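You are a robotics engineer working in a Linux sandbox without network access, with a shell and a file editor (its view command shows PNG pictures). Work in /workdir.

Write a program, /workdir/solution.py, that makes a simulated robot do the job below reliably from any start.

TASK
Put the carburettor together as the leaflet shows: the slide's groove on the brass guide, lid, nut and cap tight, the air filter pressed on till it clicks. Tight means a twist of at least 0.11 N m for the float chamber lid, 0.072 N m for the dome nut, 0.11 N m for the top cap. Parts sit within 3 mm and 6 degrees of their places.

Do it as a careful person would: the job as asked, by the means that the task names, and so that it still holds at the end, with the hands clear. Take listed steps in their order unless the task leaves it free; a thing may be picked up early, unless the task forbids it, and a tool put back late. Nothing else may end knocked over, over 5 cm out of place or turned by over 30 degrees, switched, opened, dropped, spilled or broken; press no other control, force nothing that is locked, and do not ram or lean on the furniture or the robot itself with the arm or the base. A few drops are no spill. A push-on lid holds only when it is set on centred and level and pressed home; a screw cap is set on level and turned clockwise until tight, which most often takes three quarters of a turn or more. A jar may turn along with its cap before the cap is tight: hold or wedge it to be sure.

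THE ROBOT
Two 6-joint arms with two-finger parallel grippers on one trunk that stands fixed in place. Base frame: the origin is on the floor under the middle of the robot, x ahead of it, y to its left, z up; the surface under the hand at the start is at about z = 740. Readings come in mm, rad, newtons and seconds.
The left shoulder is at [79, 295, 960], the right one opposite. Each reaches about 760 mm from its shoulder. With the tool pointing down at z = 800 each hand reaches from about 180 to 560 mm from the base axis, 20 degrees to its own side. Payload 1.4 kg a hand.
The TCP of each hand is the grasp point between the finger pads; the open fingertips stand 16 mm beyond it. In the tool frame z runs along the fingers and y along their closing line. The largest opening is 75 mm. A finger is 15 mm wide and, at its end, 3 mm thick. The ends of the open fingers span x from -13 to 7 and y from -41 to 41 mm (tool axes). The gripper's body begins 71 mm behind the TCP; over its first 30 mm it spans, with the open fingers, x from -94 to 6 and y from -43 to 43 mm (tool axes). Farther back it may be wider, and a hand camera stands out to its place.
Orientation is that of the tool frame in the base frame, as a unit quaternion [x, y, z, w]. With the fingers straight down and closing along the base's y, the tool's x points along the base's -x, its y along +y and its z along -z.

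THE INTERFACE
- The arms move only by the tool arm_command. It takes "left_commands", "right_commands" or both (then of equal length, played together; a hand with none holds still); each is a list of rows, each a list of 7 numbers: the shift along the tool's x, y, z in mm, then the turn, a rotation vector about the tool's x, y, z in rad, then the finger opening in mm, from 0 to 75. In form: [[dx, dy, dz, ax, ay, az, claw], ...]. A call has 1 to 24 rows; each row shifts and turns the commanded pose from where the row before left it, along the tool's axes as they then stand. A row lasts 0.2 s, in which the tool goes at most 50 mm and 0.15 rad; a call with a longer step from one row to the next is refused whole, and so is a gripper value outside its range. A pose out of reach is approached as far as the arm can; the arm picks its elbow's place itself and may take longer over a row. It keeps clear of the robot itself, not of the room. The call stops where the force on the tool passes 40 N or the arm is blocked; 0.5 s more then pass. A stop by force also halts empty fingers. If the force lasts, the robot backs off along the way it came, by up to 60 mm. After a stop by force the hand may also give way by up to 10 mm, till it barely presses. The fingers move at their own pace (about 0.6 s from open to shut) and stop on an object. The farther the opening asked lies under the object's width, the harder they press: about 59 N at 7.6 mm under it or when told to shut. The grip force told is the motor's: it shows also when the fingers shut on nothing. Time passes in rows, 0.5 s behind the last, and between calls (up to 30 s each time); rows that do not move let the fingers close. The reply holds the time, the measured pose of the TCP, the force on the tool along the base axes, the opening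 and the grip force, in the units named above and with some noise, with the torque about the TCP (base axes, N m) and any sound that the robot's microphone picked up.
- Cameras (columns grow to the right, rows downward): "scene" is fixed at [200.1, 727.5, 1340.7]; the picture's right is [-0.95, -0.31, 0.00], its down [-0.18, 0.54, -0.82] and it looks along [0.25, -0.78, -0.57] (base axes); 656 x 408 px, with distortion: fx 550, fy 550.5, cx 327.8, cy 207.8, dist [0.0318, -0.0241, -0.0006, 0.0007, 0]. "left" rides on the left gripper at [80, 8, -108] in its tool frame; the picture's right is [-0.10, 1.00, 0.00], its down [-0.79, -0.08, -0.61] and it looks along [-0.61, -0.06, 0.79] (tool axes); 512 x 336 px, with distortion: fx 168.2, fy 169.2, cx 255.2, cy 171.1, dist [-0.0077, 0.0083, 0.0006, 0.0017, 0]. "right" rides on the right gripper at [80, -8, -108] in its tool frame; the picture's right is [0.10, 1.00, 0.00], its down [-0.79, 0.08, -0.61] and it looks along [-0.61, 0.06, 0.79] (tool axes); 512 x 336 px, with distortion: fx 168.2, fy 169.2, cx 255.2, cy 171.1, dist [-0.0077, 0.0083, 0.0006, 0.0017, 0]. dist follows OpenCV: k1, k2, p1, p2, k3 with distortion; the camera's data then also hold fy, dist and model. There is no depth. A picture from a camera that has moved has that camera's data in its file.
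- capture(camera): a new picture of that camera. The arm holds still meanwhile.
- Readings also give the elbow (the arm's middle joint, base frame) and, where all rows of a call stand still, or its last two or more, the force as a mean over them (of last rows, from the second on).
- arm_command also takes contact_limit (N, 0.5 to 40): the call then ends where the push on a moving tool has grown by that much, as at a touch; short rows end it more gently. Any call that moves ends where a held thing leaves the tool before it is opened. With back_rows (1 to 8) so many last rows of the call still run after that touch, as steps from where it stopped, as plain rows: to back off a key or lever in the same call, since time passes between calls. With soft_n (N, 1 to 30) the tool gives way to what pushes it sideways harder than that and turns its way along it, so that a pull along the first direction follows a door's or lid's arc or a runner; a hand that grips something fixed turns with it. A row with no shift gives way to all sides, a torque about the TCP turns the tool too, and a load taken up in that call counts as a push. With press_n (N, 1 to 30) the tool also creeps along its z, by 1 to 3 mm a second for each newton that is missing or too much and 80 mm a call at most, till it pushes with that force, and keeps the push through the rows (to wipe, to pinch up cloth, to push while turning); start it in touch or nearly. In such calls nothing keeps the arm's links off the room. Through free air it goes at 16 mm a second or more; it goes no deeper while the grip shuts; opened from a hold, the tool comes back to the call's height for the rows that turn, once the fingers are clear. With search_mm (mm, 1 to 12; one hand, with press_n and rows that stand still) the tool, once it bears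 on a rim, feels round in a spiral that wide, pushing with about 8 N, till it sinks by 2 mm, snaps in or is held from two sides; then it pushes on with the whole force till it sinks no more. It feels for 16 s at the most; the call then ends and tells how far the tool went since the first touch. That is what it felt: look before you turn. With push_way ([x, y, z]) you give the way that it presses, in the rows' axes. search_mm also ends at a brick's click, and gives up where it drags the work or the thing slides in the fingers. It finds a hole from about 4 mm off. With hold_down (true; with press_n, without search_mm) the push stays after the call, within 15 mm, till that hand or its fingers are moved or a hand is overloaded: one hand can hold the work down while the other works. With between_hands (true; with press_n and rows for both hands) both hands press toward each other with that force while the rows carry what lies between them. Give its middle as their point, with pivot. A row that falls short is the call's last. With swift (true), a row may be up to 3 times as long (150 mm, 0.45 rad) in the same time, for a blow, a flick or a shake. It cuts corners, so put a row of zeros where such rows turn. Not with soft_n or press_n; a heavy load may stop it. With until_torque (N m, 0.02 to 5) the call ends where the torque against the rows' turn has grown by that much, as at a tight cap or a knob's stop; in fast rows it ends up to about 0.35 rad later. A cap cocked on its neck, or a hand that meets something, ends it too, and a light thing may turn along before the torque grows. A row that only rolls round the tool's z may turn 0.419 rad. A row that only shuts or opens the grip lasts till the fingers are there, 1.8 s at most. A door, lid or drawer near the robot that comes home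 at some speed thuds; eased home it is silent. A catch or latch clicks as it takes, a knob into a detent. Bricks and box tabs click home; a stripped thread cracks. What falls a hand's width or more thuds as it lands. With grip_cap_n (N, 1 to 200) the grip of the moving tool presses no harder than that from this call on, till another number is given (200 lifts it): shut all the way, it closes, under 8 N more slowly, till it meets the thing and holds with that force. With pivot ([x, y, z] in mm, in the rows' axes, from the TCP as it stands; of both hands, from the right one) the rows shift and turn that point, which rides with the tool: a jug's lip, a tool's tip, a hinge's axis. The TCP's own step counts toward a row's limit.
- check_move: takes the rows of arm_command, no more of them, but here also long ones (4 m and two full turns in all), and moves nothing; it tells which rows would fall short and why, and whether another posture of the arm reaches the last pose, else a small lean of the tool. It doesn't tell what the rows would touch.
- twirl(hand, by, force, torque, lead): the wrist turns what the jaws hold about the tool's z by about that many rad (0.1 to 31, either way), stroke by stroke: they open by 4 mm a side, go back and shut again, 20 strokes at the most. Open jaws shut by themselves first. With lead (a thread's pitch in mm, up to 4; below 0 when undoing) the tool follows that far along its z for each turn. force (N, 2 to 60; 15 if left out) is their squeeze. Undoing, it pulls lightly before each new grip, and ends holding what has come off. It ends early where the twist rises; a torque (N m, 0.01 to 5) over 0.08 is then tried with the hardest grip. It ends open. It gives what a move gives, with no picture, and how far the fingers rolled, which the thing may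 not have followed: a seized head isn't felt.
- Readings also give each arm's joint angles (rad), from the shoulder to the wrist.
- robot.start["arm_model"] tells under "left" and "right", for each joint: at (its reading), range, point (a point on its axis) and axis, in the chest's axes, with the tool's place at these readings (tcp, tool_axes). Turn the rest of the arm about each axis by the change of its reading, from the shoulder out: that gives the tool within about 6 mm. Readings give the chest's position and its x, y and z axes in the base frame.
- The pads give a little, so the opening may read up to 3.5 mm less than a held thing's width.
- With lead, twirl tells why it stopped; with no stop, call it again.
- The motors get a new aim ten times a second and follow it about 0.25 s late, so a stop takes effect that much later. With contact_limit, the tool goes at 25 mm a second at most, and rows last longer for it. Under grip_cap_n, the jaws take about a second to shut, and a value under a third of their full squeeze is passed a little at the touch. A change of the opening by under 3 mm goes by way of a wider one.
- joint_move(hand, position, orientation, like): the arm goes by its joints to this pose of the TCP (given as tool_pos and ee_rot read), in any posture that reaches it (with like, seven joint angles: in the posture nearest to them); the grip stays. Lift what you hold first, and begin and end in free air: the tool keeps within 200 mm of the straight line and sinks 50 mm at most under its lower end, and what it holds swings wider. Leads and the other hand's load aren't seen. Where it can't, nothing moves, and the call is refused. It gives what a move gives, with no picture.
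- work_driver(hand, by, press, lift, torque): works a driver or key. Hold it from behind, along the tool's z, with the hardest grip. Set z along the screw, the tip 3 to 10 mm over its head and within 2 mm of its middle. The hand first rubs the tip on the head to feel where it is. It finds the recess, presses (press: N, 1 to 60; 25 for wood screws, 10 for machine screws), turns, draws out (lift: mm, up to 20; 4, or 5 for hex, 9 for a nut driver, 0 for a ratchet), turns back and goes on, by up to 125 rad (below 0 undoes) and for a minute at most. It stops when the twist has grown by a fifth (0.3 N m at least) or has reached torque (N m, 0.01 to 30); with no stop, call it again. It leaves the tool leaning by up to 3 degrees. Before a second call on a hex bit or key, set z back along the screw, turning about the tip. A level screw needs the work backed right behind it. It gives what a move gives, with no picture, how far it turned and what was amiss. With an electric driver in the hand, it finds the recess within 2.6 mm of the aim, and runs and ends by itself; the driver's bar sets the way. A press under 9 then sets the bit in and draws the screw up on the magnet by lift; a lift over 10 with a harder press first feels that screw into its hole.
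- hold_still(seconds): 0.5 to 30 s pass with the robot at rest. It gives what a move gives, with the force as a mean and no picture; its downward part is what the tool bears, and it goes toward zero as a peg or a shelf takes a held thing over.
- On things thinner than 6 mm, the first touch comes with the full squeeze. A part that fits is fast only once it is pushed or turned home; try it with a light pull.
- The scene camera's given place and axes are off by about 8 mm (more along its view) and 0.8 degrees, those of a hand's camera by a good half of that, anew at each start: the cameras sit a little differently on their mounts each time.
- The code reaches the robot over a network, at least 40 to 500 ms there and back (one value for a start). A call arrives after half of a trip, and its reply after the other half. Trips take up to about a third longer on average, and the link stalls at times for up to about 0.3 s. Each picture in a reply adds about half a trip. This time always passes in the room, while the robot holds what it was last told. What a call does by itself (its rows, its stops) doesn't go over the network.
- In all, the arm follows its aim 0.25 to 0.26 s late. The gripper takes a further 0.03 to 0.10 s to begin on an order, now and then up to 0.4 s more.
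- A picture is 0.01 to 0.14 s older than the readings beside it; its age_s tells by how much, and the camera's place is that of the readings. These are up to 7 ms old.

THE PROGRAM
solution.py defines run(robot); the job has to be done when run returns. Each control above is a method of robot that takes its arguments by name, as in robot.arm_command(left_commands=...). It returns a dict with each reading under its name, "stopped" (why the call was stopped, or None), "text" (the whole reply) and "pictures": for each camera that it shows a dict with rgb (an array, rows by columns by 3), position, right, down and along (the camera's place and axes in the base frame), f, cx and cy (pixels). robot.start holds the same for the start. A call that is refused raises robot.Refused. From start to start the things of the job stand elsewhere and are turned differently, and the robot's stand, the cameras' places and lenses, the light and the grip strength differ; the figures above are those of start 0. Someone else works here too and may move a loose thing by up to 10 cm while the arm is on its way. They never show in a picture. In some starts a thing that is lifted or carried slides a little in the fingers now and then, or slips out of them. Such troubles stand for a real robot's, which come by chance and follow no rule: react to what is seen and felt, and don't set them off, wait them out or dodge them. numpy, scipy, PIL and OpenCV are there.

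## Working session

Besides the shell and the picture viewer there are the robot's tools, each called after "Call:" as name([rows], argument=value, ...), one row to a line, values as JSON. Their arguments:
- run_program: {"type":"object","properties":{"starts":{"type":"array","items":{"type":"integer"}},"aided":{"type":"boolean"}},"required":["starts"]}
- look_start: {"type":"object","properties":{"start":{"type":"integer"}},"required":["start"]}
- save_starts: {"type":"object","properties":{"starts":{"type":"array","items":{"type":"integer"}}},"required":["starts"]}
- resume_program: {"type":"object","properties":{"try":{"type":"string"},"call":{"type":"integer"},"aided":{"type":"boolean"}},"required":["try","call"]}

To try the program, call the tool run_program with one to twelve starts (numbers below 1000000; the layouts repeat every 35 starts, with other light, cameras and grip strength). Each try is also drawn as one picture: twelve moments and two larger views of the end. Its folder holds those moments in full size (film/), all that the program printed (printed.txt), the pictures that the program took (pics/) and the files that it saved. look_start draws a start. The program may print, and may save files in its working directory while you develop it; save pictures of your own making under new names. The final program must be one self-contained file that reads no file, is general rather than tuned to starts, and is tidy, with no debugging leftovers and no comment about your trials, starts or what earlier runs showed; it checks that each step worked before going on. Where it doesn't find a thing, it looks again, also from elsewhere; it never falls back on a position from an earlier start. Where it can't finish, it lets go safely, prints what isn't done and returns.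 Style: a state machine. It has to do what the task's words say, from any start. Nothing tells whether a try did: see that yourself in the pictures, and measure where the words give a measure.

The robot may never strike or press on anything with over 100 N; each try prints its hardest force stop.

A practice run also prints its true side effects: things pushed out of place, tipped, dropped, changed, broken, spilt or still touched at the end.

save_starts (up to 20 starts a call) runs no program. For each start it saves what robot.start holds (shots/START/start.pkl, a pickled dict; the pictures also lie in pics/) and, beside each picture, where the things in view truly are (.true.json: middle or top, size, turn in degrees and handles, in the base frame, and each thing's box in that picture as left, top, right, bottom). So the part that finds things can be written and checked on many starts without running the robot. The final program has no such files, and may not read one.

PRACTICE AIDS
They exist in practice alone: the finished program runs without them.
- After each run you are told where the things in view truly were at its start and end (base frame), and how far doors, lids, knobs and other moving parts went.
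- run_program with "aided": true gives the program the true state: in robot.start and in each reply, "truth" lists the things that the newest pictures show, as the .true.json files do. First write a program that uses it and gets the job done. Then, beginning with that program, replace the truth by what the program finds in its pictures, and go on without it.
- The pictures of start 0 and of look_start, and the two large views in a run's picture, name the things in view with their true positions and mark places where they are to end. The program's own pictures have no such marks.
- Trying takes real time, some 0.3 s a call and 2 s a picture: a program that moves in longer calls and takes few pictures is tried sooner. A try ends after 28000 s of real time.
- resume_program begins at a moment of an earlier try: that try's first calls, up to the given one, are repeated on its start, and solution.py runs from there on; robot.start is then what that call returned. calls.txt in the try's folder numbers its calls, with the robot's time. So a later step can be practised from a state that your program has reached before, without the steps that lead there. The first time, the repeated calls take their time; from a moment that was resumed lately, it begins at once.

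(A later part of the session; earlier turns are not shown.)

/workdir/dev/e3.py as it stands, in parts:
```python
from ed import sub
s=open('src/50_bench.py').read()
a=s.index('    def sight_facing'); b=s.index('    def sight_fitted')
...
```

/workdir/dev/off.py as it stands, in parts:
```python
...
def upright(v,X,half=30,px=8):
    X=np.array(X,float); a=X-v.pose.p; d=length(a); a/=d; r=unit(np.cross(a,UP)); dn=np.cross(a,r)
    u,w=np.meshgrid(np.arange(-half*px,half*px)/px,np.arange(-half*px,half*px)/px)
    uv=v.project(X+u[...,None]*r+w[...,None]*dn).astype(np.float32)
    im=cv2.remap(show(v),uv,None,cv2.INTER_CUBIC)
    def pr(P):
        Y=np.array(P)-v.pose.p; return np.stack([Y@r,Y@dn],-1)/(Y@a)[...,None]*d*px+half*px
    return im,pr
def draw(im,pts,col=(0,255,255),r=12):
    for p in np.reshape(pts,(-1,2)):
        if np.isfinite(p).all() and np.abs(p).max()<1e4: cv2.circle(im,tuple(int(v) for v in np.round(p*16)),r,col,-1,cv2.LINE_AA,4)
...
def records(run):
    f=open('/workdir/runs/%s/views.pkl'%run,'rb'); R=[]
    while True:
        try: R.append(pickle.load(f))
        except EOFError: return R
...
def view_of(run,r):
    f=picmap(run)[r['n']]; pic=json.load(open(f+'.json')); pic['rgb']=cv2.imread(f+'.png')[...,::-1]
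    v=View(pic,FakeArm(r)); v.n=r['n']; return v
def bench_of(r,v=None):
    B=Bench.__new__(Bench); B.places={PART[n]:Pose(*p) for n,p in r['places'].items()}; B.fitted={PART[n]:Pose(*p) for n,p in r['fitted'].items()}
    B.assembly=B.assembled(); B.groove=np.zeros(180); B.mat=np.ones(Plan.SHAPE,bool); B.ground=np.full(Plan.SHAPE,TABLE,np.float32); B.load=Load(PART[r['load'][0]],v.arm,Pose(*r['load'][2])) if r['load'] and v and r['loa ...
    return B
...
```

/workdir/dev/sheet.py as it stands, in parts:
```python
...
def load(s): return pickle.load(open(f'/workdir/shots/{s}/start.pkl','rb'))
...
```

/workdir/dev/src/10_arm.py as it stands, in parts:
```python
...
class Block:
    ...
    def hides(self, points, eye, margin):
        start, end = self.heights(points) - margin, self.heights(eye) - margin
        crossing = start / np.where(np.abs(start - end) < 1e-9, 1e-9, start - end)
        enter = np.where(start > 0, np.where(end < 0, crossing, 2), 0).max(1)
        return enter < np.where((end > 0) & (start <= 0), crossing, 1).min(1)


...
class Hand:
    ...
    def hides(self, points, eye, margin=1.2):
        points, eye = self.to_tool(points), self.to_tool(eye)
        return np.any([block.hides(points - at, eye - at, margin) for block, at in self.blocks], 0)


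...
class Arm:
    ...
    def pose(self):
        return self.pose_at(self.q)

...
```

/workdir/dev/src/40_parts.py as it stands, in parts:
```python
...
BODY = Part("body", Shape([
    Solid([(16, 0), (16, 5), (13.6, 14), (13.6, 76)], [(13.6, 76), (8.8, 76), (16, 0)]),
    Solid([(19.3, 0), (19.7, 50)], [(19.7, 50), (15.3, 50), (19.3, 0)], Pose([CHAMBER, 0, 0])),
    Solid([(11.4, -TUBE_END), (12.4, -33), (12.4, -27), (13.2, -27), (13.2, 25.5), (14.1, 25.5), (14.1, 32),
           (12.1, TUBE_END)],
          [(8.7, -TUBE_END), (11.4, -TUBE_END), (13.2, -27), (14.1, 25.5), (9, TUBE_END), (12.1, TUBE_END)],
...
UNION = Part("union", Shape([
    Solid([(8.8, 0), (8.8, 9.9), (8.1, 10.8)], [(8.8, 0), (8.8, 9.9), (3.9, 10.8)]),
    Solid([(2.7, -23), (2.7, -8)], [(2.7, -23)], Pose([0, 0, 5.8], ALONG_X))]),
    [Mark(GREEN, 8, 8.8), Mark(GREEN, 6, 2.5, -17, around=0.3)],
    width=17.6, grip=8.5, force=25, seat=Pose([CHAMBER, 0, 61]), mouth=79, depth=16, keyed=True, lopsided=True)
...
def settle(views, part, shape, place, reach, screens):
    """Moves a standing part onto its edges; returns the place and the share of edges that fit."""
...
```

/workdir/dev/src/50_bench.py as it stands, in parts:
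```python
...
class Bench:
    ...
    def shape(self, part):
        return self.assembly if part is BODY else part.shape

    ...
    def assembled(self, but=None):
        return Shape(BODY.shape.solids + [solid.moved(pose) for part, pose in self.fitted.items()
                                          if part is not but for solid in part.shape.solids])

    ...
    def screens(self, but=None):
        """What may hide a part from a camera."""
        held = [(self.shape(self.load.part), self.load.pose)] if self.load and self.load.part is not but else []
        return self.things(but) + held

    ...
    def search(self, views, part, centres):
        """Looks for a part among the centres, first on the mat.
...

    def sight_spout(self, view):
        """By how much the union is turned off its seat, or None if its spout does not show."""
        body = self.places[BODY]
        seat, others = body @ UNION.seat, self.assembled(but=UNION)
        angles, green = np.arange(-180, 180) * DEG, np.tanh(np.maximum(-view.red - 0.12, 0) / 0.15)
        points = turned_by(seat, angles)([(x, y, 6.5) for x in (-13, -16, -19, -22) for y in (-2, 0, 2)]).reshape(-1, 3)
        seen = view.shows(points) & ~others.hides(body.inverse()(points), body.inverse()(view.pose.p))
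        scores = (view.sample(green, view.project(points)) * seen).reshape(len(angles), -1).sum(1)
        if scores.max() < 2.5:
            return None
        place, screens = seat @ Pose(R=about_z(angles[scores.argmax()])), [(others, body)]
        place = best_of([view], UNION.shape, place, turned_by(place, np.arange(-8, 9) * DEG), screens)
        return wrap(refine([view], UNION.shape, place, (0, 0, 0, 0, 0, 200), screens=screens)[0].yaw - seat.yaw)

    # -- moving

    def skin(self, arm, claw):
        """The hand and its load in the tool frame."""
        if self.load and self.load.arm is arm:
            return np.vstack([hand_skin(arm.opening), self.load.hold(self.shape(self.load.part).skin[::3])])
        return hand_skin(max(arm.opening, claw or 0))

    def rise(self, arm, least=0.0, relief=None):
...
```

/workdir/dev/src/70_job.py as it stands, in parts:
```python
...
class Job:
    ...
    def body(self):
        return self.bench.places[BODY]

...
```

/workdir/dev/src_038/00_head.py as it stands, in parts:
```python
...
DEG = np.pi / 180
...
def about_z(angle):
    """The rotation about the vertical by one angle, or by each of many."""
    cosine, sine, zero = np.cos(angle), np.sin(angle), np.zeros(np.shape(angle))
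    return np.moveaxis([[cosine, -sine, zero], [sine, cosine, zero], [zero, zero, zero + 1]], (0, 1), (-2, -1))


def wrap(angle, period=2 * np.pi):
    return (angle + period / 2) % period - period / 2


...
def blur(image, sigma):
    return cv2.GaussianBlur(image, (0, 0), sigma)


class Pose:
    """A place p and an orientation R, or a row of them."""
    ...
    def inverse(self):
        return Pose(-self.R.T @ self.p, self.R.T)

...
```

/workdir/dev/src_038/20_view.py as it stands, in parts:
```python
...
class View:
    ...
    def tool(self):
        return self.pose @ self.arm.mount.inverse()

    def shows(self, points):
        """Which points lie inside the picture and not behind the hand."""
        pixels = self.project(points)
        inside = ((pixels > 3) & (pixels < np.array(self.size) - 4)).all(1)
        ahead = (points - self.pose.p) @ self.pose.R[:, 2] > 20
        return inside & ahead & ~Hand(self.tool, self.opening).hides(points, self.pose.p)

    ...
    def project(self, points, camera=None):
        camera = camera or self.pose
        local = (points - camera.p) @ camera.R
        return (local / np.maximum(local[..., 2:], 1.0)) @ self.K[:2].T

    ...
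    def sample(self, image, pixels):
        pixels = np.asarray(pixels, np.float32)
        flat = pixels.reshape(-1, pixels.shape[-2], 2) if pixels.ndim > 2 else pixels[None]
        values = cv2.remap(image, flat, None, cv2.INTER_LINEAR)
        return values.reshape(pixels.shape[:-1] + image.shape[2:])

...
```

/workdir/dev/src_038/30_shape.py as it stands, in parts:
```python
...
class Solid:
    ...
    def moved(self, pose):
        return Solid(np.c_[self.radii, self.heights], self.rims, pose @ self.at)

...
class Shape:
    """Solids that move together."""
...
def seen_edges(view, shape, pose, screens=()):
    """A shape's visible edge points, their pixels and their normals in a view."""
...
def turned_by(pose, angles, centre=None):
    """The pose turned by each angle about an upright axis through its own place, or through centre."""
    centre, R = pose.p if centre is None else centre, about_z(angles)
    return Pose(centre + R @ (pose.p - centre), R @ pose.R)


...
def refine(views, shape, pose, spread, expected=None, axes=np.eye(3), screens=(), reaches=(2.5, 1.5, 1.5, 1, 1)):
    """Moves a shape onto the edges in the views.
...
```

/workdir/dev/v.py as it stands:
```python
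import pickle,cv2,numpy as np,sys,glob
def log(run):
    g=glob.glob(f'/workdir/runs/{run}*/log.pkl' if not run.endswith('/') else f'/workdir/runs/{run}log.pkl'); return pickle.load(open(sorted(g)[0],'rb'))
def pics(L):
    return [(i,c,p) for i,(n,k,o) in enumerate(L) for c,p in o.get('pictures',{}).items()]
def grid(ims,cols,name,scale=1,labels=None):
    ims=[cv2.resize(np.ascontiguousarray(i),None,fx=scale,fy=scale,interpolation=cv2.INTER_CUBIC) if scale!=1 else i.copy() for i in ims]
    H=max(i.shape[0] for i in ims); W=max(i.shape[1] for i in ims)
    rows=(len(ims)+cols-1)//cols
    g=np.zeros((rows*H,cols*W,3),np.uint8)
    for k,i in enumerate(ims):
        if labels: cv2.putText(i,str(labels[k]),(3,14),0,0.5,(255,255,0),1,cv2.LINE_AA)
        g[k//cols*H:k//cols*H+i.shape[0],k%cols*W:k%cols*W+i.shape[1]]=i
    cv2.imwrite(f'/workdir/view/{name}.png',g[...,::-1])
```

```bash
cd /workdir/dev; (timeout 560 python t19.py "range(0,35,2)" > o1.txt 2>&1 &) ; timeout 560 python t19.py "range(1,35,2)" > o2.txt 2>&1; sleep 5; cat o1.txt o2.txt | sort -n | sed -E 's/ (flo|uni|sli|spr):[LR][-0-9]+//g' | cut -c1-170
```

```text
0 11  lid:L0/90 nut:L0/120 (spr R0) (cap R20) cap:L0/120 (bod L0 370,120/150) fil:L50 3s
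1 11  (flo L0) (bod R0 320,-10/-180) lid:R0/90 nut:R0/120 cap:R0/120 (bod L0 370,40/150) fil:L50 3s
2 9  (lid R0) lid:L0/45 nut:L0/120 cap:L0/120 fil:L50 2s
3 10  (bod R20 290,60/165) lid:L0/90 nut:L0/120 cap:L0/120 (bod L0 380,20/150) fil:L50 3s
4 10  (bod R0 290,-30/-165) lid:R0/90 nut:R0/120 cap:R0/120 (bod R0 390,-20/29) fil:R50 3s
5 10  lid:R0/90 nut:R0/120 (sli R35) cap:R0/120 (bod R0 380,0/149) fil:L50 3s
6 10  (bod R20 290,30/165) lid:L0/90 nut:R0/120 cap:L0/120 (bod L0 370,20/150) fil:L50 3s
7 11  (bod L0 380,170/150) lid:L0/90 (nut L35) nut:L0/120 cap:L0/120 (bod L0 390,20/150) fil:L50 3s
8 12  (lid R20) lid:L0/90 (uni L20) (nut L35) nut:L0/120 cap:L0/120 (bod L0 390,70/150) fil:L50 3s
9 13  (bod R0 390,-120/165) lid:R0/90 (uni R35) nut:R0/120 (sli R35) (cap R20) cap:R0/120 (bod R0 390,0/150) fil:L50 3s
10 10  (bod R35 360,150/90) lid:L0/90 nut:L0/120 cap:L0/120 (bod L0 390,10/150) fil:L50 2s
11 12  lid:L0/90 (bod R0 370,-60/119) (uni L35) (nut L20) nut:R0/120 cap:R0/120 (bod R0 390,0/150) fil:L50 4s
12 10  (bod L0 310,-10/-165) lid:R0/90 nut:L0/120 cap:R0/120 (bod L0 370,50/150) fil:L50 3s
13 9  lid:L0/75 nut:R0/120 cap:L0/120 (bod R0 380,-40/29) fil:R50 2s
14 15  (flo R0) lid:L0/60 (uni R35) (nut R20) nut:L0/120 (sli R20) (cap L20) cap:L0/120 (bod L0 390,60/149) (fil R20) fil:L50 4s
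15 10  (bod L20 320,-30/180) lid:R0/90 nut:R0/120 cap:R0/120 (bod R0 390,-20/29) fil:R50 3s
16 15  (flo L35) (bod R0 370,-80/165) (lid L0) lid:R0/90 nut:R0/120 (sli L50) (spr R35) (cap L35) cap:R0/120 (bod R0 390,0/150) fil:L50 5s
17 12  (flo L0) (lid L20) lid:R0/45 nut:R0/120 (spr R35) cap:R0/120 (bod R0 400,-60/30) fil:R50 3s
18 11  (bod R0 290,-20/-165) lid:R0/90 (uni R-20) nut:R0/120 cap:R0/120 (bod R0 380,-40/30) fil:R50 3s
19 11  (flo L-20) lid:R0/105 (nut L-20) nut:R0/120 cap:R0/120 (bod R0 390,0/30) fil:R50 3s
20 13  (flo L50) (bod R0 320,40/165) lid:L0/90 (nut R20) nut:L0/120 (cap R50) cap:L0/120 (bod L0 380,20/150) fil:L50 4s
21 13  (flo L-20) lid:R0/45 (bod R0 320,10/-45) (nut L-20) nut:L0/120 cap:R0/120 (bod R0 390,0/150) (fil R0) fil:L50 4s
22 11  (flo L0) (lid L0) lid:R0/45 (nut L35) nut:R0/120 cap:R0/45 fil:R50 3s
23 16  (bod R0 400,-160/165) (lid R50) lid:R0/90 (uni L20) (bod R0 400,-40/119) (nut L35) nut:R0/120 (cap L35) cap:R0/120 (bod R0 390,0/150) (fil R0) fil:L50 4s
24 10  (bod R0 350,-90/-135) lid:R0/90 nut:R0/120 cap:R0/120 (bod R0 390,-20/29) fil:R50 2s
25 12  lid:L0/90 (uni L50) (nut L35) nut:R0/120 (spr L35) cap:R0/75 (bod R0 400,-10/30) fil:R50 3s
26 11  (bod L20 310,-10/-165) lid:L0/90 (uni L0) nut:L0/120 cap:L0/120 (bod L0 380,60/150) fil:L50 3s
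27 11  lid:L0/90 (bod R0 300,50/150) (uni R-20) nut:R0/120 cap:L0/120 (bod L0 370,40/150) fil:L50 3s
28 12  (bod L0 290,-20/-165) lid:L0/90 (bod L0 290,20/74) (nut R50) nut:R0/120 cap:R0/120 (bod R0 370,-30/29) fil:R50 3s
29 11  (bod L0 290,80/165) lid:L0/90 nut:L0/120 (cap R20) cap:L0/120 (bod L0 390,50/150) fil:L50 3s
30 11  (bod R0 290,30/165) (lid L-20) lid:L0/90 nut:R0/120 cap:R0/120 (bod L0 380,40/150) fil:L50 3s
31 13  (flo L35) (lid L20) lid:R0/90 nut:R0/120 (spr L35) (cap L0) cap:R0/120 (bod R0 390,-20/29) fil:R50 4s
32 11  (lid L20) lid:R0/45 nut:R0/75 (bod L20 350,-20/-60) cap:L0/120 (bod R0 390,0/149) fil:L50 3s
33 9  lid:R0/60 nut:R0/120 cap:R0/45 (bod L20 390,0/29) fil:R50 2s
34 10  (bod R0 370,-80/165) lid:R0/90 nut:R0/120 cap:R0/120 (bod R0 390,-20/29) fil:R50 3s
```

```bash
cd /workdir/dev; for s in 30 32 22; do echo == $s; grep -E "spout|STRAIGHTEN|LOOSEN|stroke.*TRUE\(nut|CHECKED nut" ../runs/038_start$s/log.txt | awk '/STRAIGHTEN/{f=1} f' | sed -E 's/proud.*lag//; s/TRUE\(uni [^y]*y/u/; s/TRUE\(bod [^y]*y/b/; s/TRUE\(nut [^y]*y/n/; s/ t[01]\)//g; s/^ *[0-9]+ +[0-9]+ +//' | tr '\n' ';' | cut -c1-1300; echo; done
```

```text
== 30
STRAIGHTEN nut;spout -14.6 u127 b143;spout -13.9 u127 b143;spout -14.0 u127 b143;STRAIGHTEN nut;spout -2.4 u141 b144;spout -3.0 u141 b144;spout -2.3 u141 b144;STRAIGHTEN nut;spout -2.1 u141 b143;spout -1.9 u141 b143;spout -2.7 u141 b143;STRAIGHTEN nut;spout -2.0 u143 b146;spout -1.4 u143 b146;spout -2.1 u143 b146;STRAIGHTEN nut;spout -3.5 u144 b147;spout -2.9 u144 b147;spout -3.7 u144 b147;STRAIGHTEN nut;spout -4.5 u145 b147;spout -3.6 u145 b147;spout -3.9 u145 b147;STRAIGHTEN nut;spout -0.7 u149 b149;spout -0.5 u149 b149;spout -0.8 u149 b149;stroke -88 along -45 turned 2163  50 0.36 n165;CHECKED nut proud 1.7 share 0.63 n165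 b104;spout -8.3 u97 b104;spout -8.8 u97 b104;spout -8.0 u97 b104;LOOSEN nut;stroke 60 along 1 turned 2121  -27 -0.05 n-135;STRAIGHTEN nut;spout -4.5 u101 b104;spout -5.7 u101 b104;spout -4.4 u101 b104;STRAIGHTEN nut;spout 2.2 u107 b103;spout 1.7 u107 b103;spout 2.1 u107 b103;stroke -86 along -29 turned 2178  51 0.32 n138;CHECKED nut proud 1.4 share 0.36 n138 b74;spout -1.9 u74 b74;spout -0.5 u74 b74;spout -1.2 u74 b74;

== 32
STRAIGHTEN nut;spout 2.0 u43 b37;spout 1.6 u43 b37;spout 1.5 u43 b37;stroke -90 along -19 turned 2189  37 0.18 n22;CHECKED nut proud 1.1 share 0.69 n22 b18;spout 1.5 u23 b18;spout 1.6 u23 b18;spout 1.0 u23 b18;

== 22
STRAIGHTEN nut;spout 3.0 u78 b74;spout 4.6 u78 b74;spout 2.5 u78 b74;STRAIGHTEN nut;spout -6.6 u67 b73;spout -6.1 u67 b73;spout -7.2 u67 b73;stroke -88 along -22 turned 2186  36 0.29 n48;CHECKED nut proud 2.0 share 0.59 n48 b51;spout -8.2 u45 b51;spout -7.3 u45 b51;spout -7.8 u45 b51;LOOSEN nut;stroke 60 along 0 turned 2121  -29 -0.17 n108;STRAIGHTEN nut;spout 52.1 u104 b52;spout 52.1 u104 b52;spout 51.0 u104 b52;STRAIGHTEN nut;spout 51.3 u104 b52;spout 50.0 u104 b52;spout 51.5 u104 b52;STRAIGHTEN nut;spout 46.2 u88 b40;spout 46.0 u88 b40;spout 46.1 u88 b40;STRAIGHTEN nut;spout 45.5 u88 b40;spout 46.3 u88 b40;spout 46.4 u88 b40;STRAIGHTEN nut;spout 16.9 u48 b30;spout 17.1 u48 b30;spout 15.9 u48 b30;STRAIGHTEN nut;spout 17.1 u33 b15;spout 17.6 u33 b15;spout 16.5 u33 b15;STRAIGHTEN nut;spout 16.5 u17 b0;spout 16.9 u17 b0;spout 16.9 u17 b0;STRAIGHTEN nut;spout 16.8 u4 b-14;spout 17.5 u4 b-14;spout 16.3 u4 b-14;STRAIGHTEN nut;spout 16.7 u-9 b-27;spout 17.1 u-9 b-27;spout 16.2 u-9 b-27;stroke -87 along -51 turned 2157  46 0.3 n-82;CHECKED nut proud 0.9 share 0.74 n-82 b-78;spout -5.2 u-85 b-78;spout -6.0 u-85 b-78;spout -7.5 u-85 b-78;LOOSEN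 nut;stroke 59 along 4 turned 2125  -30 -0.06 n119;STRAIGHTEN nut;spout 51.6 u116 b64;spout 50.6 u116 b64;spout 52.1 u116 b64;STRAIGHTEN nut;spout
```

```bash
cd /workdir/dev; cat t39.py | head -30; cat > t52.py <<'EOF'
import glob,re,numpy as np,sys
w=lambda a:(a+180)%360-180
for f in sorted(sum((glob.glob('/workdir/runs/%s_start*/log.txt'%p) for p in sys.argv[1:]),[])):
    out=[]; last=None; errs=[]; pend=None
    for l in open(f):
        m=re.search(r'spout (-?[\d.]+) TRUE\(uni.* y(-?\d+) t\d+\) TRUE\(bod.* y(-?\d+) t',l)
        if m:
            t=w(int(m[2])-int(m[3])); errs.append(float(m[1])-t)
            if pend is not None: out.append('%d>%d(%s)'%(last,t,pend)); pend=None
            last=t
        m=re.search(r'stroke (-\d+) along (-?\d+) .*lag (\d+) .*TRUE\(nut',l)
        if m and int(m[2])<-8 and last is not None: pend=m[2]+' lag'+m[3]
    if errs: print(f.split('/')[-2][:3],f.split('/')[-2][9:],'err %.1f sd %.1f n%d'%(np.mean(errs),np.std(errs),len(errs)),*out[:4])
EOF
python t52.py 035 036 037 038
```

```text
# spout estimators against the truth
from off import *
D=[];E=[]
for run in ['037_start%d'%s for s in (4,6,7,8,11,14,15)]+['036_start%d'%s for s in (0,2,3,5,12,27)]:
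    R=[r for r in records(run) if r['state'] in('STRAIGHTEN','CHECK') and 'union' in r['fitted'] and 'body' in r['places'] and 'body' in r['truth'] and 'union' in r['truth'] and r['truth']['body']['tilt']<1 and r['step'] in ('union','nut')]
    for r in R[:14]:
        v=view_of(run,r); B=bench_of(r,v); T=r['truth']
        P,s=settle([v],BODY,B.assembly,B.places[BODY],4,B.screens(BODY)); B.places[BODY]=P
        if s<0.3: continue
        a=B.sight_spout(v)
        if a is None: continue
        true=wrap((T['union']['yaw']-T['body']['yaw'])*DEG); be=wrap(P.yaw-T['body']['yaw']*DEG)
        place=P@B.fitted[UNION]; screens=[(B.assembled(but=UNION),P)]
        free,sh=refine([v],UNION.shape,place,(1,1,0.5,0,0,200),screens=screens)
        E.append([wrap(refine([v],UNION.shape,place,(k,k,0,0,0,200),screens=screens)[0].yaw-P.yaw-true)/DEG for k in (0,.07,.12,.2,.5)])
        eye=place.inverse()(v.pose.p)
        D.append((run,r['n'],heading(-eye)/DEG,np.arctan2(eye[2],length(eye[:2]))/DEG,length(eye),be/DEG,wrap(a-true)/DEG,wrap(free.yaw-P.yaw-true)/DEG,sh,*(place.inverse()(free.p))))
pickle.dump(D,open('spout.pkl','wb'))
E=np.array(E); print((abs(E[:,0])>10).sum(),len(E),[d[:2] for d in D if abs(d[6])>10]); E=E[abs(E[:,0])<10]; print(E.mean(0),E.std(0),abs(E).max(0))
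036 0 err -0.5 sd 0.4 n3
036 12 err 1.3 sd 0.4 n2
036 2 err -1.1 sd 0.0 n2 2>2(-16 lag46)
036 27 err -0.1 sd 1.2 n2 -2>-2(-38 lag47)
036 3 err 1.1 sd 0.2 n2
036 5 err 1.0 sd 0.7 n3 0>-2(-37 lag46)
037 11 err 1.6 sd 0.4 n2 1>0(-33 lag48)
037 14 err -1.3 sd 0.6 n2 5>4(-55 lag46)
037 15 err -2.4 sd 0.6 n3 4>3(-35 lag40)
037 4 err -1.0 sd 2.2 n15 -9>-10(-34 lag47) 10>-11(-58 lag52) 5>-10(-75 lag34) 4>-11(-75 lag41)
037 6 err -0.6 sd 2.6 n36
037 7 err -0.6 sd 0.8 n4
037 8 err -1.9 sd 1.0 n3
038 10 err -1.3 sd 0.6 n12
038 18 err -0.2 sd 1.3 n12 1>1(-20 lag54)
038 22 err -0.9 sd 1.0 n66 -6>-6(-22 lag36) 18>-7(-51 lag46) 17>-3(-68 lag43)
038 24 err 1.7 sd 0.8 n18 -10>-10(-19 lag43) -2>-2(-35 lag53)
038 25 err -0.3 sd 0.6 n6
038 26 err 0.6 sd 1.0 n9 1>1(-27 lag41)
038 28 err 0.4 sd 0.8 n9
038 29 err 0.8 sd 1.1 n15
038 30 err -0.6 sd 1.3 n33 0>-7(-45 lag50) 4>0(-29 lag51)
038 32 err -4.0 sd 0.4 n6 6>5(-19 lag37)
038 34 err 0.1 sd 0.9 n9 1>1(-39 lag44)
038 8 err 0.4 sd 1.0 n9
```

```bash
cd /workdir/dev; grep -B1 "spout" ../runs/038_start32/log.txt | grep sight | cut -c1-100; cat > t53.py <<'EOF'
from off import *
ims=[]
for run in ('038_start32','037_start15'):
    R=records(run); S=[i for i,r in enumerate(R) if r['state']=='STRAIGHTEN'][:3]
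    for i in S:
        r=R[i]; v=view_of(run,r); B=bench_of(R[i+1],v); body=B.places[BODY]; a=B.sight_spout(v); u=body@UNION.seat@Pose(R=about_z(a))
        im,pr=upright(v,u([-5,0,0]),36,7); draw(im,pr(body(seen_edges(v,B.assembled(but=UNION),body,[(UNION.shape,u)])[0]))); draw(im,pr(u(seen_edges(v,UNION.shape,u,[(B.assembled(but=UNION),body)])[0])),(255,255,0)); ims.append(im)
cv2.imwrite('/workdir/view/a.png',np.vstack([np.hstack(ims[i:i+3]) for i in (0,3)])[...,::-1])
EOF
python t53.py
```

```text
 696  1392    sight body [-0.1  0.1 -0.2] 0.59 vs(9.6 3.5 0.0 y1)
 698  1396    sight body [-0.2 -0.2 -0. ] 0.49 vs(9.4 3.4 0.0 y1)
 700  1402    sight body [0.2 0.3 0.5] 0.57 vs(9.7 3.5 0.0 y1)
 714  1426    sight body [-0.  -0.  -0.1] 0.56 vs(9.3 2.8 0.0 y1)
 716  1432    sight body [-0.   0.1 -0.1] 0.60 vs(9.3 3.0 0.0 y1)
 719  1439    sight body [-0.1 -0.   0.6] 0.52 vs(9.2 2.8 0.0 y1)AttributeError: 'NoneType' object has no attribute 'cos'

The above exception was the direct cause of the following exception:

Traceback (most recent call last):
  File "/workdir/dev/t53.py", line 6, in <module>
    r=R[i]; v=view_of(run,r); B=bench_of(R[i+1],v); body=B.places[BODY]; a=B.sight_spout(v); u=body@UNION.seat@Pose(R=about_z(a))
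                                                                                                                      ~~~~~~~^^^
  File "/workdir/dev/src/00_head.py", line 35, in about_z
    cosine, sine, zero = np.cos(angle), np.sin(angle), np.zeros(np.shape(angle))
                         ~~~~~~^^^^^^^
TypeError: loop of ufunc does not support argument 0 of type NoneType which has no callable cos method
```

View /workdir/view/a.png

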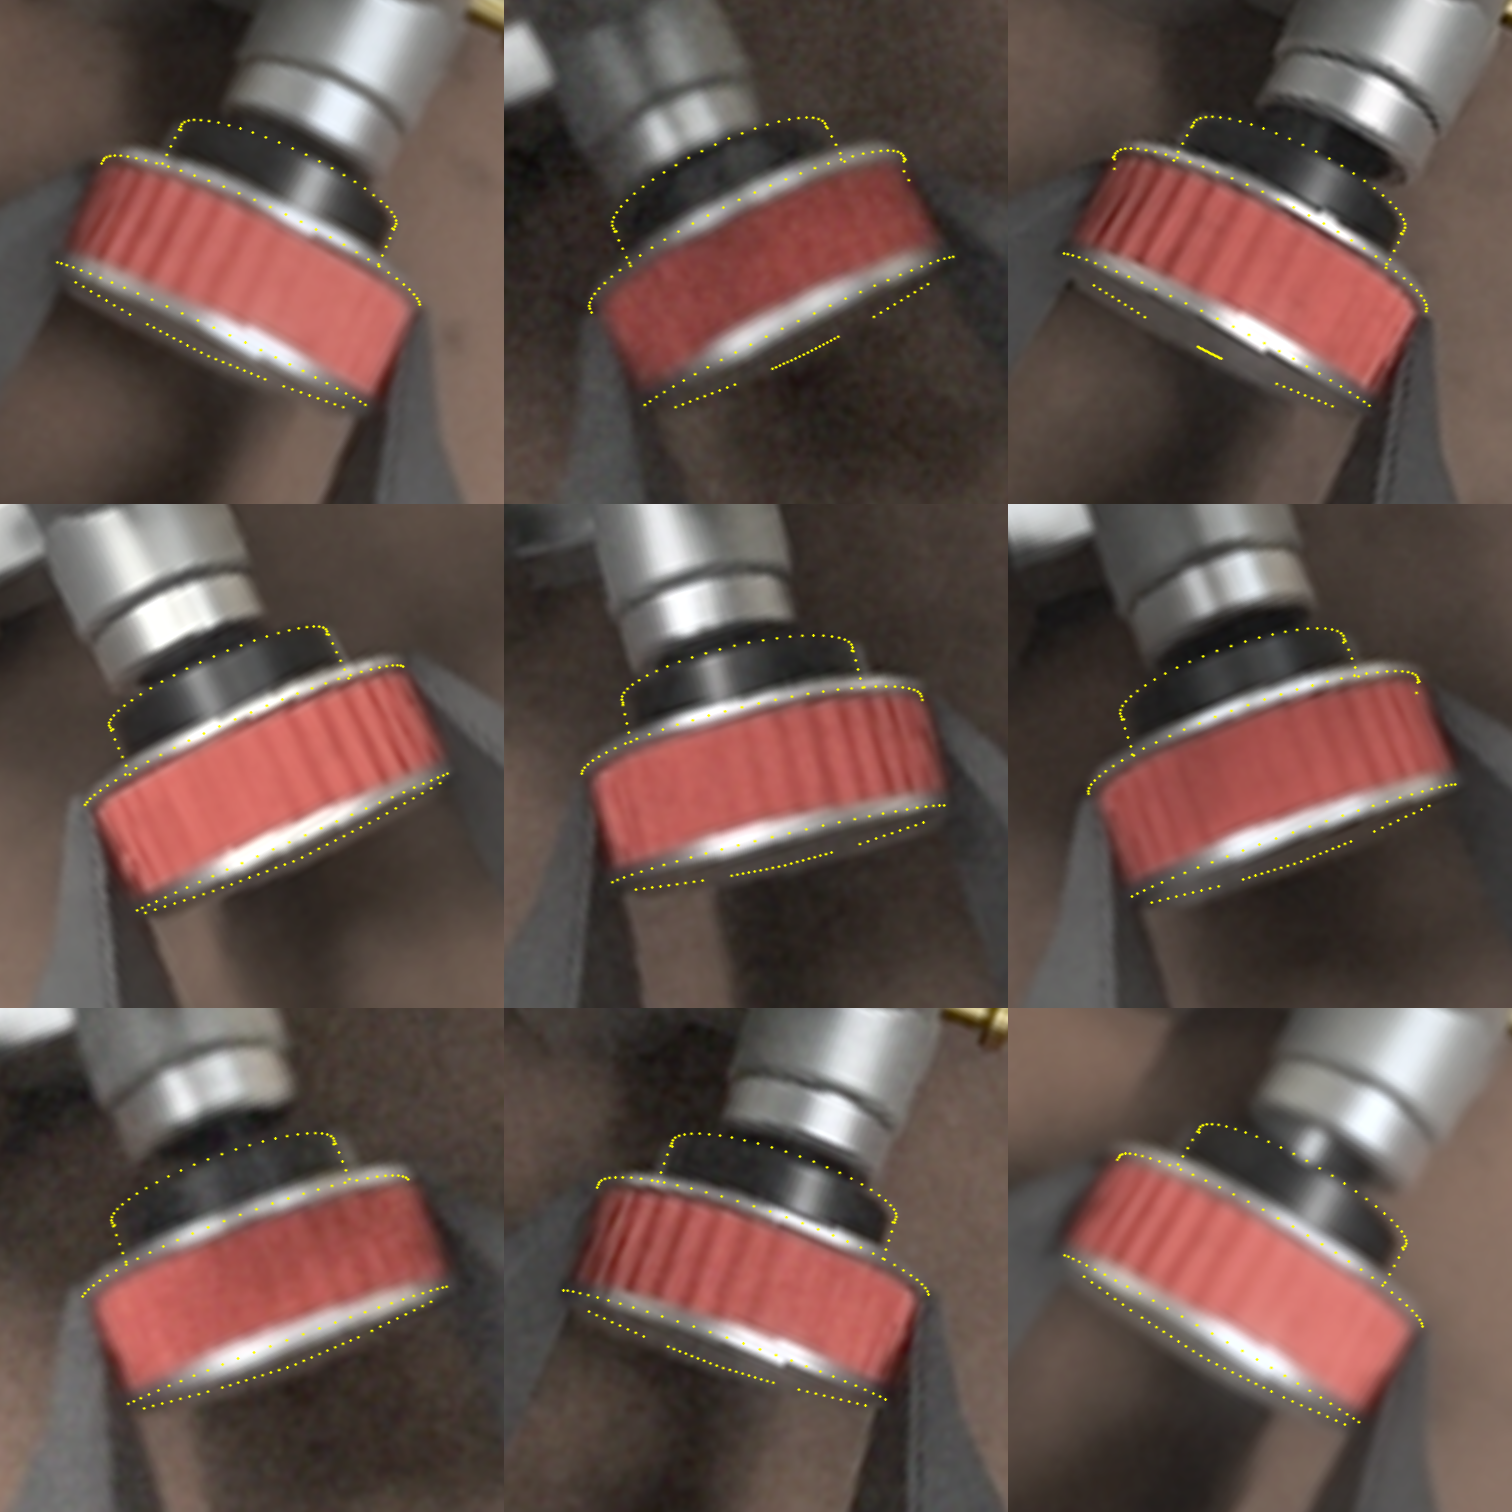

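```bash
cd /workdir/dev; sed -i "s/a=B.sight_spout(v); u=/a=B.sight_spout(v) or 0; print(a\/DEG,r['truth']['union']['yaw']-r['truth']['body']['yaw'],r['truth']['union']['centre'],r['truth']['body']['centre'],r['truth']['lid']['centre']); u=/; s/'037_start15'/'038_start24'/" t53.py; python t53.py
```

```text
1.9643645741697449 6.0 [285.0, -19.0, 807.0] [308.0, 4.0, 778.0] [290.0, -14.0, 802.0]
1.6008699990914372 6.0 [285.0, -19.0, 807.0] [308.0, 4.0, 778.0] [290.0, -14.0, 802.0]
1.5471712119856385 6.0 [285.0, -19.0, 807.0] [308.0, 4.0, 778.0] [290.0, -14.0, 802.0]
-25.4302523994509 -28.0 [335.0, -21.0, 807.0] [302.0, -19.0, 778.0] [328.0, -17.0, 802.0]
-24.693031449865583 -28.0 [335.0, -21.0, 807.0] [302.0, -19.0, 778.0] [328.0, -17.0, 802.0]
-25.154400504137946 -28.0 [335.0, -21.0, 807.0] [302.0, -19.0, 778.0] [328.0, -17.0, 802.0]
```

View /workdir/view/a.png

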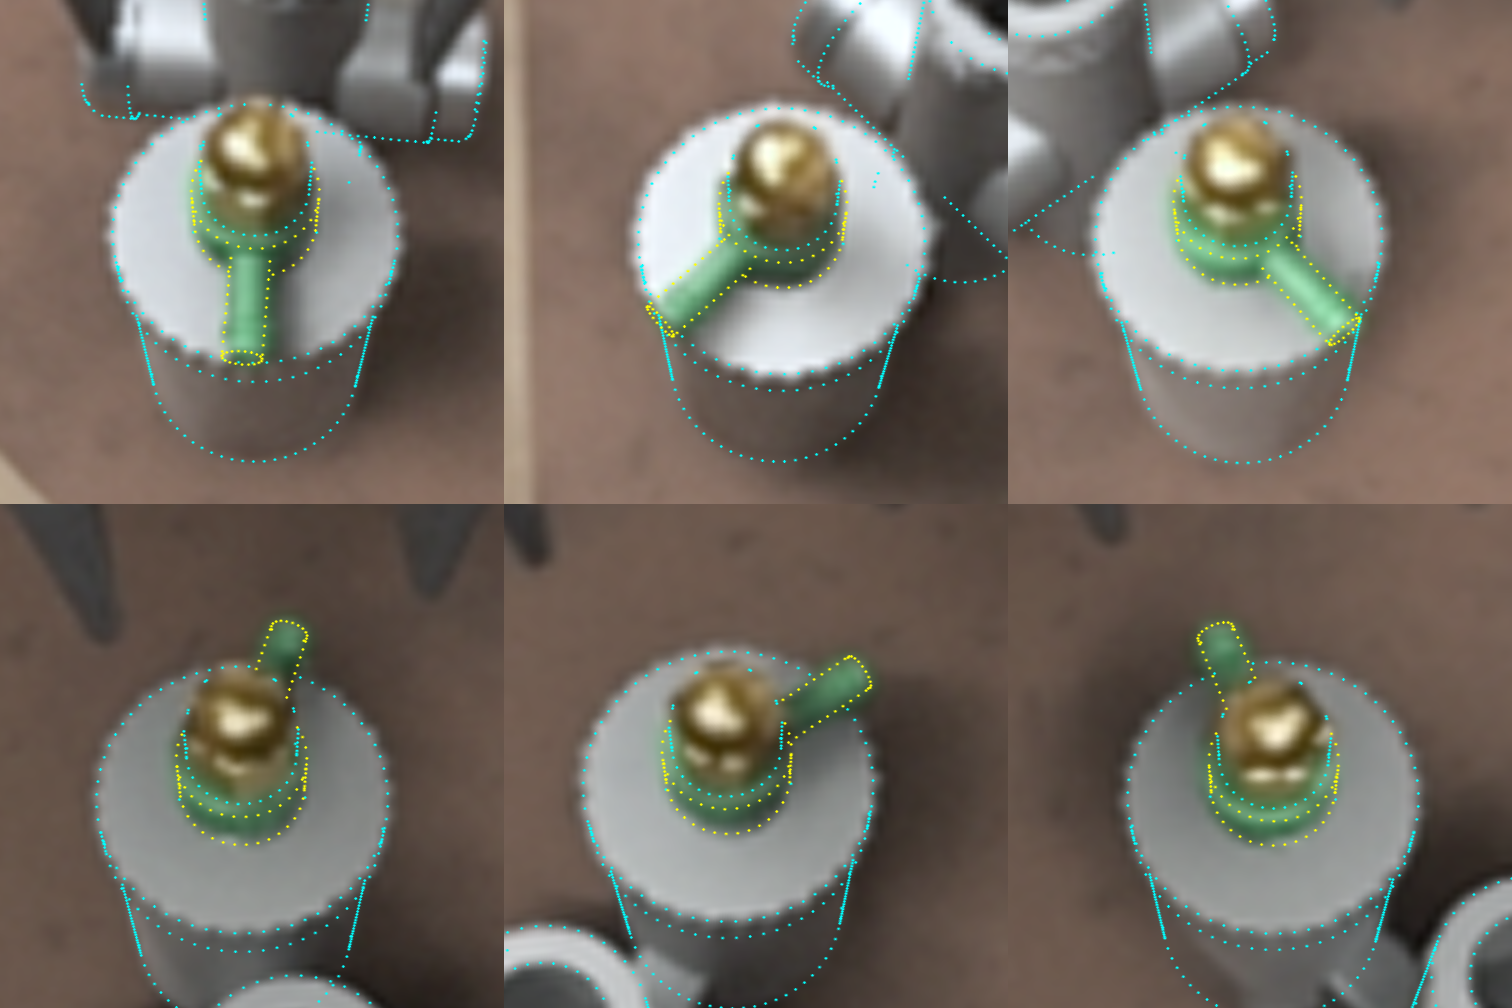

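```bash
cd /workdir/dev; sed -n 1,75p src/20_view.py
```

```text
# ---------------------------------------------------------------- pictures

def given_pose(picture):
    axes = np.array([picture["right"], picture["down"], picture["along"]]).T
    return Pose(picture["position"], Rotation.from_matrix(axes).as_matrix())


def grey_of_gripper(picture):
    """The camera's colour cast, read off the grey gripper that is always in its picture."""
    colour = picture["rgb"][285:330, 225:285].reshape(-1, 3).mean(0) + 2
    return (colour / colour.mean()).astype(np.float32)


class View:
    """A picture without lens distortion and colour cast, with the place of its camera."""

    def __init__(self, picture, arm):
        self.arm, self.q, self.opening = arm, arm.q, arm.opening
        self.pose = arm.pose @ arm.mount
        self.K = np.array([[picture["f"], 0, picture["cx"]], [0, picture["fy"], picture["cy"]], [0, 0, 1]])
        self.size = picture["rgb"].shape[1::-1]
        maps = cv2.initUndistortRectifyMap(self.K, np.array(picture["dist"], float), None, self.K,
                                           self.size, cv2.CV_32FC1)
        rgb = cv2.remap(picture["rgb"].astype(np.float32), *maps, cv2.INTER_CUBIC)
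        inside = cv2.remap(np.ones(maps[0].shape, np.uint8), *maps, cv2.INTER_NEAREST)
        self.valid = cv2.erode(inside, np.ones((5, 5), np.uint8), borderValue=0)
        self.rgb = (np.maximum(rgb, 0) + 2) / arm.cast
        self.light = np.log(self.rgb @ np.float32([0.4, 0.45, 0.15]))
        smooth = np.log(blur(self.rgb, 0.8))
        self.red, self.yellow = smooth[..., 0] - smooth[..., 1], smooth[..., 1] - smooth[..., 2]
        bench = (self.red > 0.13) & (self.red < 0.42) & (self.yellow > 0.08) & (self.yellow < 0.42)
        bench = cv2.morphologyEx(bench.astype(np.uint8), cv2.MORPH_OPEN, np.ones((3, 3), np.uint8))
        self.bench = cv2.morphologyEx(bench, cv2.MORPH_CLOSE, np.ones((3, 3), np.uint8)) & self.valid
        tones = blur(self.rgb @ np.float32([[0.35, 2, 0], [0.45, -2, 1.6], [0.2, 0, -1.6]]), 0.6)
        level = blur(tones[..., 0], 3)[..., None] + 15
        self.slopes = [cv2.Scharr(tones, -1, *way) / 32 / level for way in ((1, 0), (0, 1))]
        self.past_hand = None

    @property
    def tool(self):
        return self.pose @ self.arm.mount.inverse()

    def shows(self, points):
        """Which points lie inside the picture and not behind the hand."""
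        pixels = self.project(points)
        inside = ((pixels > 3) & (pixels < np.array(self.size) - 4)).all(1)
        ahead = (points - self.pose.p) @ self.pose.R[:, 2] > 20
        return inside & ahead & ~Hand(self.tool, self.opening).hides(points, self.pose.p)

    def free_of(self, things):
        """A mask of the pixels in which neither the hand nor one of the things shows."""
        if self.past_hand is None:
            rows, columns = np.mgrid[2:self.size[1]:4, 2:self.size[0]:4]
            far = self.pose(300 * self.rays(np.c_[columns.ravel(), rows.ravel()]))
            hidden = Hand(self.tool, self.opening).hides(far, self.pose.p, 2.5).reshape(rows.shape)
            self.past_hand = cv2.resize(np.uint8(~hidden), self.size) & self.valid
        free = self.past_hand.copy()
        for shape, place in things:
            for solid in shape.solids:
                points = place(solid.skin[::3])
                if ((points - self.pose.p) @ self.pose.R[:, 2]).min() > 15:
                    hull = cv2.convexHull(self.project(points).round().astype(np.int32))
                    cv2.fillConvexPoly(free, hull, 0)
                    cv2.polylines(free, [hull], True, 0, 2)
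        return free.astype(np.float32)

    def likeness(self, colour, pixels):
        red, yellow, red_spread, yellow_spread = colour
        return np.exp(-((self.sample(self.red, pixels) - red) / red_spread) ** 2
                      - ((self.sample(self.yellow, pixels) - yellow) / yellow_spread) ** 2)

    def project(self, points, camera=None):
        camera = camera or self.pose
        local = (points - camera.p) @ camera.R
        return (local / np.maximum(local[..., 2:], 1.0)) @ self.K[:2].T
```

```bash
cd /workdir/dev; cat > t54.py <<'EOF'
# cache of spout views
from off import *
import copy
D=[]
for run in sorted(sum((glob.glob('/workdir/runs/%s_start*'%p) for p in ('036','037','038')),[])):
    run=run.split('/')[-1]; A=records(run)
    R=[r for r in A if r['state'] in('STRAIGHTEN','CHECK') and 'nut' in r['fitted'] and 'body' in r['places'] and 'body' in r['truth'] and 'union' in r['truth'] and r['truth']['body']['tilt']<1 and r['step']=='nut']
    n=0
    for r in R:
        v=view_of(run,r); B=bench_of(r,v); T=r['truth']
        if v.tool.p[2]<835: continue
        P,s=settle([v],BODY,B.assembly,B.places[BODY],4,B.screens(BODY)); B.places[BODY]=P
        if s<0.3: continue
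        a=B.sight_spout(v)
        if a is None: continue
        true=wrap((T['union']['yaw']-T['body']['yaw'])*DEG)
        if abs(wrap(a-true))>15*DEG: continue
        D.append((run,r,(P.p,P.R),a,true,wrap(P.yaw-T['body']['yaw']*DEG))); n+=1
        if n==9: break
pickle.dump(D,open('spout.pkl','wb')); print(len(D))
EOF
python t54.py; cat > t55.py <<'EOF'
from off import *
D=pickle.load(open('spout.pkl','rb')); E=[]
names=['now','body','free.3','free1','chroma','chr.2','chr.5','chr1','mass','massfree']
for run,r,P,a,true,be in D:
    v=view_of(run,r); B=bench_of(r,v); P=Pose(*P); u=P@UNION.seat@Pose(R=about_z(a)); sc=[(B.assembled(but=UNION),P)]
    f=lambda k:wrap(refine([v],UNION.shape,u,(k,k,0,0,0,200),screens=sc)[0].yaw-P.yaw-true)/DEG
    e=[wrap(a-true)/DEG,be/DEG,f(.3),f(1)]
    g=blur(v.rgb@np.float32([-1,1,0]),0.6); level=blur(v.rgb.mean(2),3)+15; g=blur(np.log(v.rgb)@np.float32([-1,1,0]),0.6)
    v.slopes=[np.dstack([cv2.Scharr(g,-1,*w)/32*2]*2) for w in ((1,0),(0,1))]
    e+=[f(0),f(.2),f(.5),f(1)]
    # green mass along the spout
    green=np.maximum(-g*-1,0); xs=np.arange(-21,-11.9,1.); ys=np.arange(-5,5.01,.25); offs=[]
    for x in xs:
        pts=u(np.c_[np.full(len(ys),x),ys,np.full(len(ys),5.8)]); ok=v.shows(pts)&~sc[0][0].hides(P.inverse()(pts),P.inverse()(v.pose.p))
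        w=v.sample(g,v.project(pts)); w=np.maximum(w-0.5*w.max(),0)
        if ok.all() and w.sum()>0: offs.append((x,(w*ys).sum()/w.sum()))
    if len(offs)>2:
        o=np.array(offs); e+=[wrap(a-true)/DEG+(o[:,1]*o[:,0]).sum()/(o[:,0]**2).sum()/DEG,wrap(a-true)/DEG+np.polyfit(o[:,0],o[:,1],1)[0]/DEG]
    else: e+=[e[0]]*2
    E.append(e)
E=np.array(E); runs=np.array([d[0] for d in D]); M=np.array([E[runs==r].mean(0) for r in sorted(set(runs))])
np.set_printoptions(precision=1)
print(names); print('view sd',E.std(0)); print('mean',M.mean(0)); print('run sd',M.std(0)); print('max',abs(M).max(0))
for r,m in zip(sorted(set(runs)),M):
    if abs(m[0])>1.3: print(r,m)
EOF
python t55.py
```

```text
160
['now', 'body', 'free.3', 'free1', 'chroma', 'chr.2', 'chr.5', 'chr1', 'mass', 'massfree']
view sd [1.5 0.5 1.4 1.5 1.7 1.7 2.1 2.7 1.6 7.7]
mean [-0.1 -0.  -0.1 -0.2 -0.  -0.  -0.2 -0.1  0.1  0.9]
run sd [1.3 0.4 1.1 1.2 1.1 1.1 1.4 1.8 1.1 4.2]
max [ 3.9  0.8  3.2  3.2  2.4  2.8  4.4  5.9  2.3 10.3]
036_start12 [ 1.5 -0.8  2.   3.2  2.4  2.8  4.4  5.9  1.3  1.8]
037_start11 [ 1.4 -0.3  0.7 -1.9 -0.6 -0.8 -2.  -2.9  0.8 -0.1]
037_start15 [-1.9  0.1 -1.8 -1.7 -0.6 -0.7 -1.  -1.1 -0.7 -1.6]
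037_start8 [-1.9 -0.2 -1.2 -1.  -1.1 -0.9 -0.6 -0.5 -1.1  0.2]
038_start10 [-1.5 -0.1 -1.5 -1.5 -1.4 -1.4 -1.  -0.5 -0.2  0.1]
038_start24 [ 2.2 -0.5  1.9  1.4  1.5  1.4  0.7  0.6  1.1  5.7]
038_start29 [ 1.4 -0.6  1.4  1.5  0.9  0.9  0.9  0.8  0.6  1. ]
038_start32 [-3.9  0.8 -3.2 -2.8 -1.9 -1.6 -1.  -0.7 -1.9 -1.4]
```

```bash
cd /workdir/dev; cat > t56.py <<'EOF'
from off import *
D=pickle.load(open('spout.pkl','rb')); E=[]
def mass(v,P,others,a,thr,radii,z,lin=False):
    seat=P@UNION.seat; angles=a+np.arange(-24,24.1,0.5)*DEG
    pts=turned_by(seat,angles)([(-x,0,z) for x in radii]).reshape(-1,3)
    seen=(v.shows(pts)&~others.hides(P.inverse()(pts),P.inverse()(v.pose.p))).reshape(len(angles),-1).all(0)
    img=-v.red if not lin else blur(v.rgb@np.float32([-1,1,0]),0.8)
    g=v.sample(img,v.project(pts)).reshape(len(angles),-1)
    w=(np.maximum(g-thr*g.max(0),0)*seen).sum(1)
    return (w@angles/w.sum()) if w.sum()>0 and seen.sum()>=3 else np.nan
for run,r,P,a,true,be in D:
    v=view_of(run,r); B=bench_of(r,v); P=Pose(*P); o=B.assembled(but=UNION)
    e=[a]+[mass(v,P,o,a,*k) for k in ((.5,range(12,22),5.8),(.3,range(12,22),5.8),(.15,range(13,22),5.8),(.3,range(12,22),6.5),(.3,range(12,22),5.2),(.3,range(15,22),5.8),(.3,range(12,22),5.8,True))]
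    e+=[(e[0]+e[2])/2,(e[2]+e[7])/2]
    E.append(wrap(np.array(e)-true)/DEG)
E=np.array(E); runs=np.array([d[0] for d in D]); M=np.array([np.nanmean(E[runs==r],0) for r in sorted(set(runs))])
np.set_printoptions(precision=2)
print('nan',np.isnan(E).sum(0)); print('view sd',np.nanstd(E,0)); print('view max',np.nanmax(abs(E),0)); print('mean',M.mean(0)); print('run sd',M.std(0)); print('max',abs(M).max(0))
EOF
python t56.py
```

```text
nan [0 5 5 5 5 5 5 5 5 5]
view sd [1.54 1.55 1.54 1.52 2.   1.3  1.42 1.73 1.39 1.51]
view max [4.45 4.01 4.23 4.17 5.44 3.75 3.96 4.97 4.11 4.49]
mean [-0.13  0.09  0.05  0.03 -0.11  0.17  0.07 -0.28 -0.06 -0.12]
run sd [1.35 1.07 1.09 1.1  1.4  0.91 1.03 1.48 1.15 1.21]
max [3.91 2.05 2.36 2.44 2.82 1.96 2.07 4.27 3.14 3.32]
```

```bash
cd /workdir/dev; sed -i 's/for k in ((.5,range.*True))\]/for k in ((.5,range(12,22),5.2),(.5,range(12,22),4.8),(.5,range(12,22),4.4),(.5,range(12,22),4.0),(.5,range(14,22),4.8),(.3,range(14,22),4.8),(.7,range(14,22),4.8))]/' t56.py; python t56.py
```

```text
nan [0 5 6 9 9 6 6 6 6 6]
view sd [1.54 1.29 1.22 1.24 1.35 1.19 1.21 1.21 1.24 1.21]
view max [4.45 3.61 3.48 3.39 3.95 3.48 3.61 3.51 3.16 3.41]
mean [-0.13  0.22  0.3   0.42  0.5   0.3   0.26  0.36  0.07  0.33]
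run sd [1.35 0.89 0.84 0.89 0.98 0.82 0.84 0.82 0.99 0.83]
max [3.91 1.66 1.89 2.4  2.9  1.86 1.93 1.76 2.66 1.83]
```

```bash
cd /workdir/dev; cat > e5.py <<'EOF'
s=open('src/50_bench.py').read()
a=s.index('    def sight_spout'); b=s.index('    # -- moving')
open('src/50_bench.py','w').write(s[:a]+'''    def sight_spout(self, view):
        """By how much the union is turned off its seat, by the middle of its green spout; None if that is hidden."""
        body, angles, near = self.places[BODY], np.arange(360) * DEG, np.arange(-24, 25)
        screen = Shape(self.assembled(but=UNION).solids + [UNION.shape.solids[0].moved(UNION.seat)])
        points = turned_by(UNION.seat, angles)([(-x, 0, 4.8) for x in range(14, 22)]).reshape(-1, 3)
        seen = (view.shows(body(points)) & ~screen.hides(points, body.inverse()(view.pose.p))).reshape(len(angles), -1)
        green = -view.sample(view.red, view.project(body(points))).reshape(seen.shape)
        peak = (np.maximum(green - 0.1, 0) * seen).sum(1).argmax()
        green, seen = (np.take(values, peak + near, 0, mode="wrap") for values in (green, seen))
        green = green[:, seen.all(0) & (green.max(0) > 0.2)]
        weights = np.maximum(green - green.max(0) / 2, 0).sum(1)
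        return wrap((peak + weights @ near / weights.sum()) * DEG) if green.shape[1] >= 3 else None

'''+s[b:])
EOF
python e5.py; cat > t57.py <<'EOF'
from off import *
E=[];runs=[];none={}
for run in sorted(sum((glob.glob('/workdir/runs/%s_start*'%p) for p in ('036','037','038')),[])):
    run=run.split('/')[-1]; A=records(run)
    R=[r for r in A if r['state'] in('STRAIGHTEN','CHECK') and 'nut' in r['fitted'] and 'body' in r['places'] and 'body' in r['truth'] and 'union' in r['truth'] and r['truth']['body']['tilt']<1 and r['step']=='nut']
    for r in R[:16]:
        v=view_of(run,r); B=bench_of(r,v); T=r['truth']
        if v.tool.p[2]<835: continue
        P,s=settle([v],BODY,B.assembly,B.places[BODY],4,B.screens(BODY)); B.places[BODY]=P
        if s<0.3: continue
        a=B.sight_spout(v); none.setdefault(run[2:3]+run[9:],[]).append(a is None)
        if a is not None: E.append(wrap(a-(T['union']['yaw']-T['body']['yaw'])*DEG)/DEG); runs.append(run)
E=np.array(E); runs=np.array(runs); M=np.array([E[runs==r].mean() for r in sorted(set(runs))])
print(len(E),E.std(),np.sort(abs(E))[-5:],M.mean(),M.std(),abs(M).max()); print({k:'%d/%d'%(sum(n),len(n)) for k,n in none.items() if any(n)})
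EOF
python t57.py
```

```text
184 1.1840639939639763 [2.73 2.86 2.9  3.22 3.29] 0.3068118256359587 0.8599778286892428 2.371716116745831
{'60': '4/6', '711': '1/3', '76': '2/11', '77': '5/8', '818': '1/13', '829': '1/13'}
```

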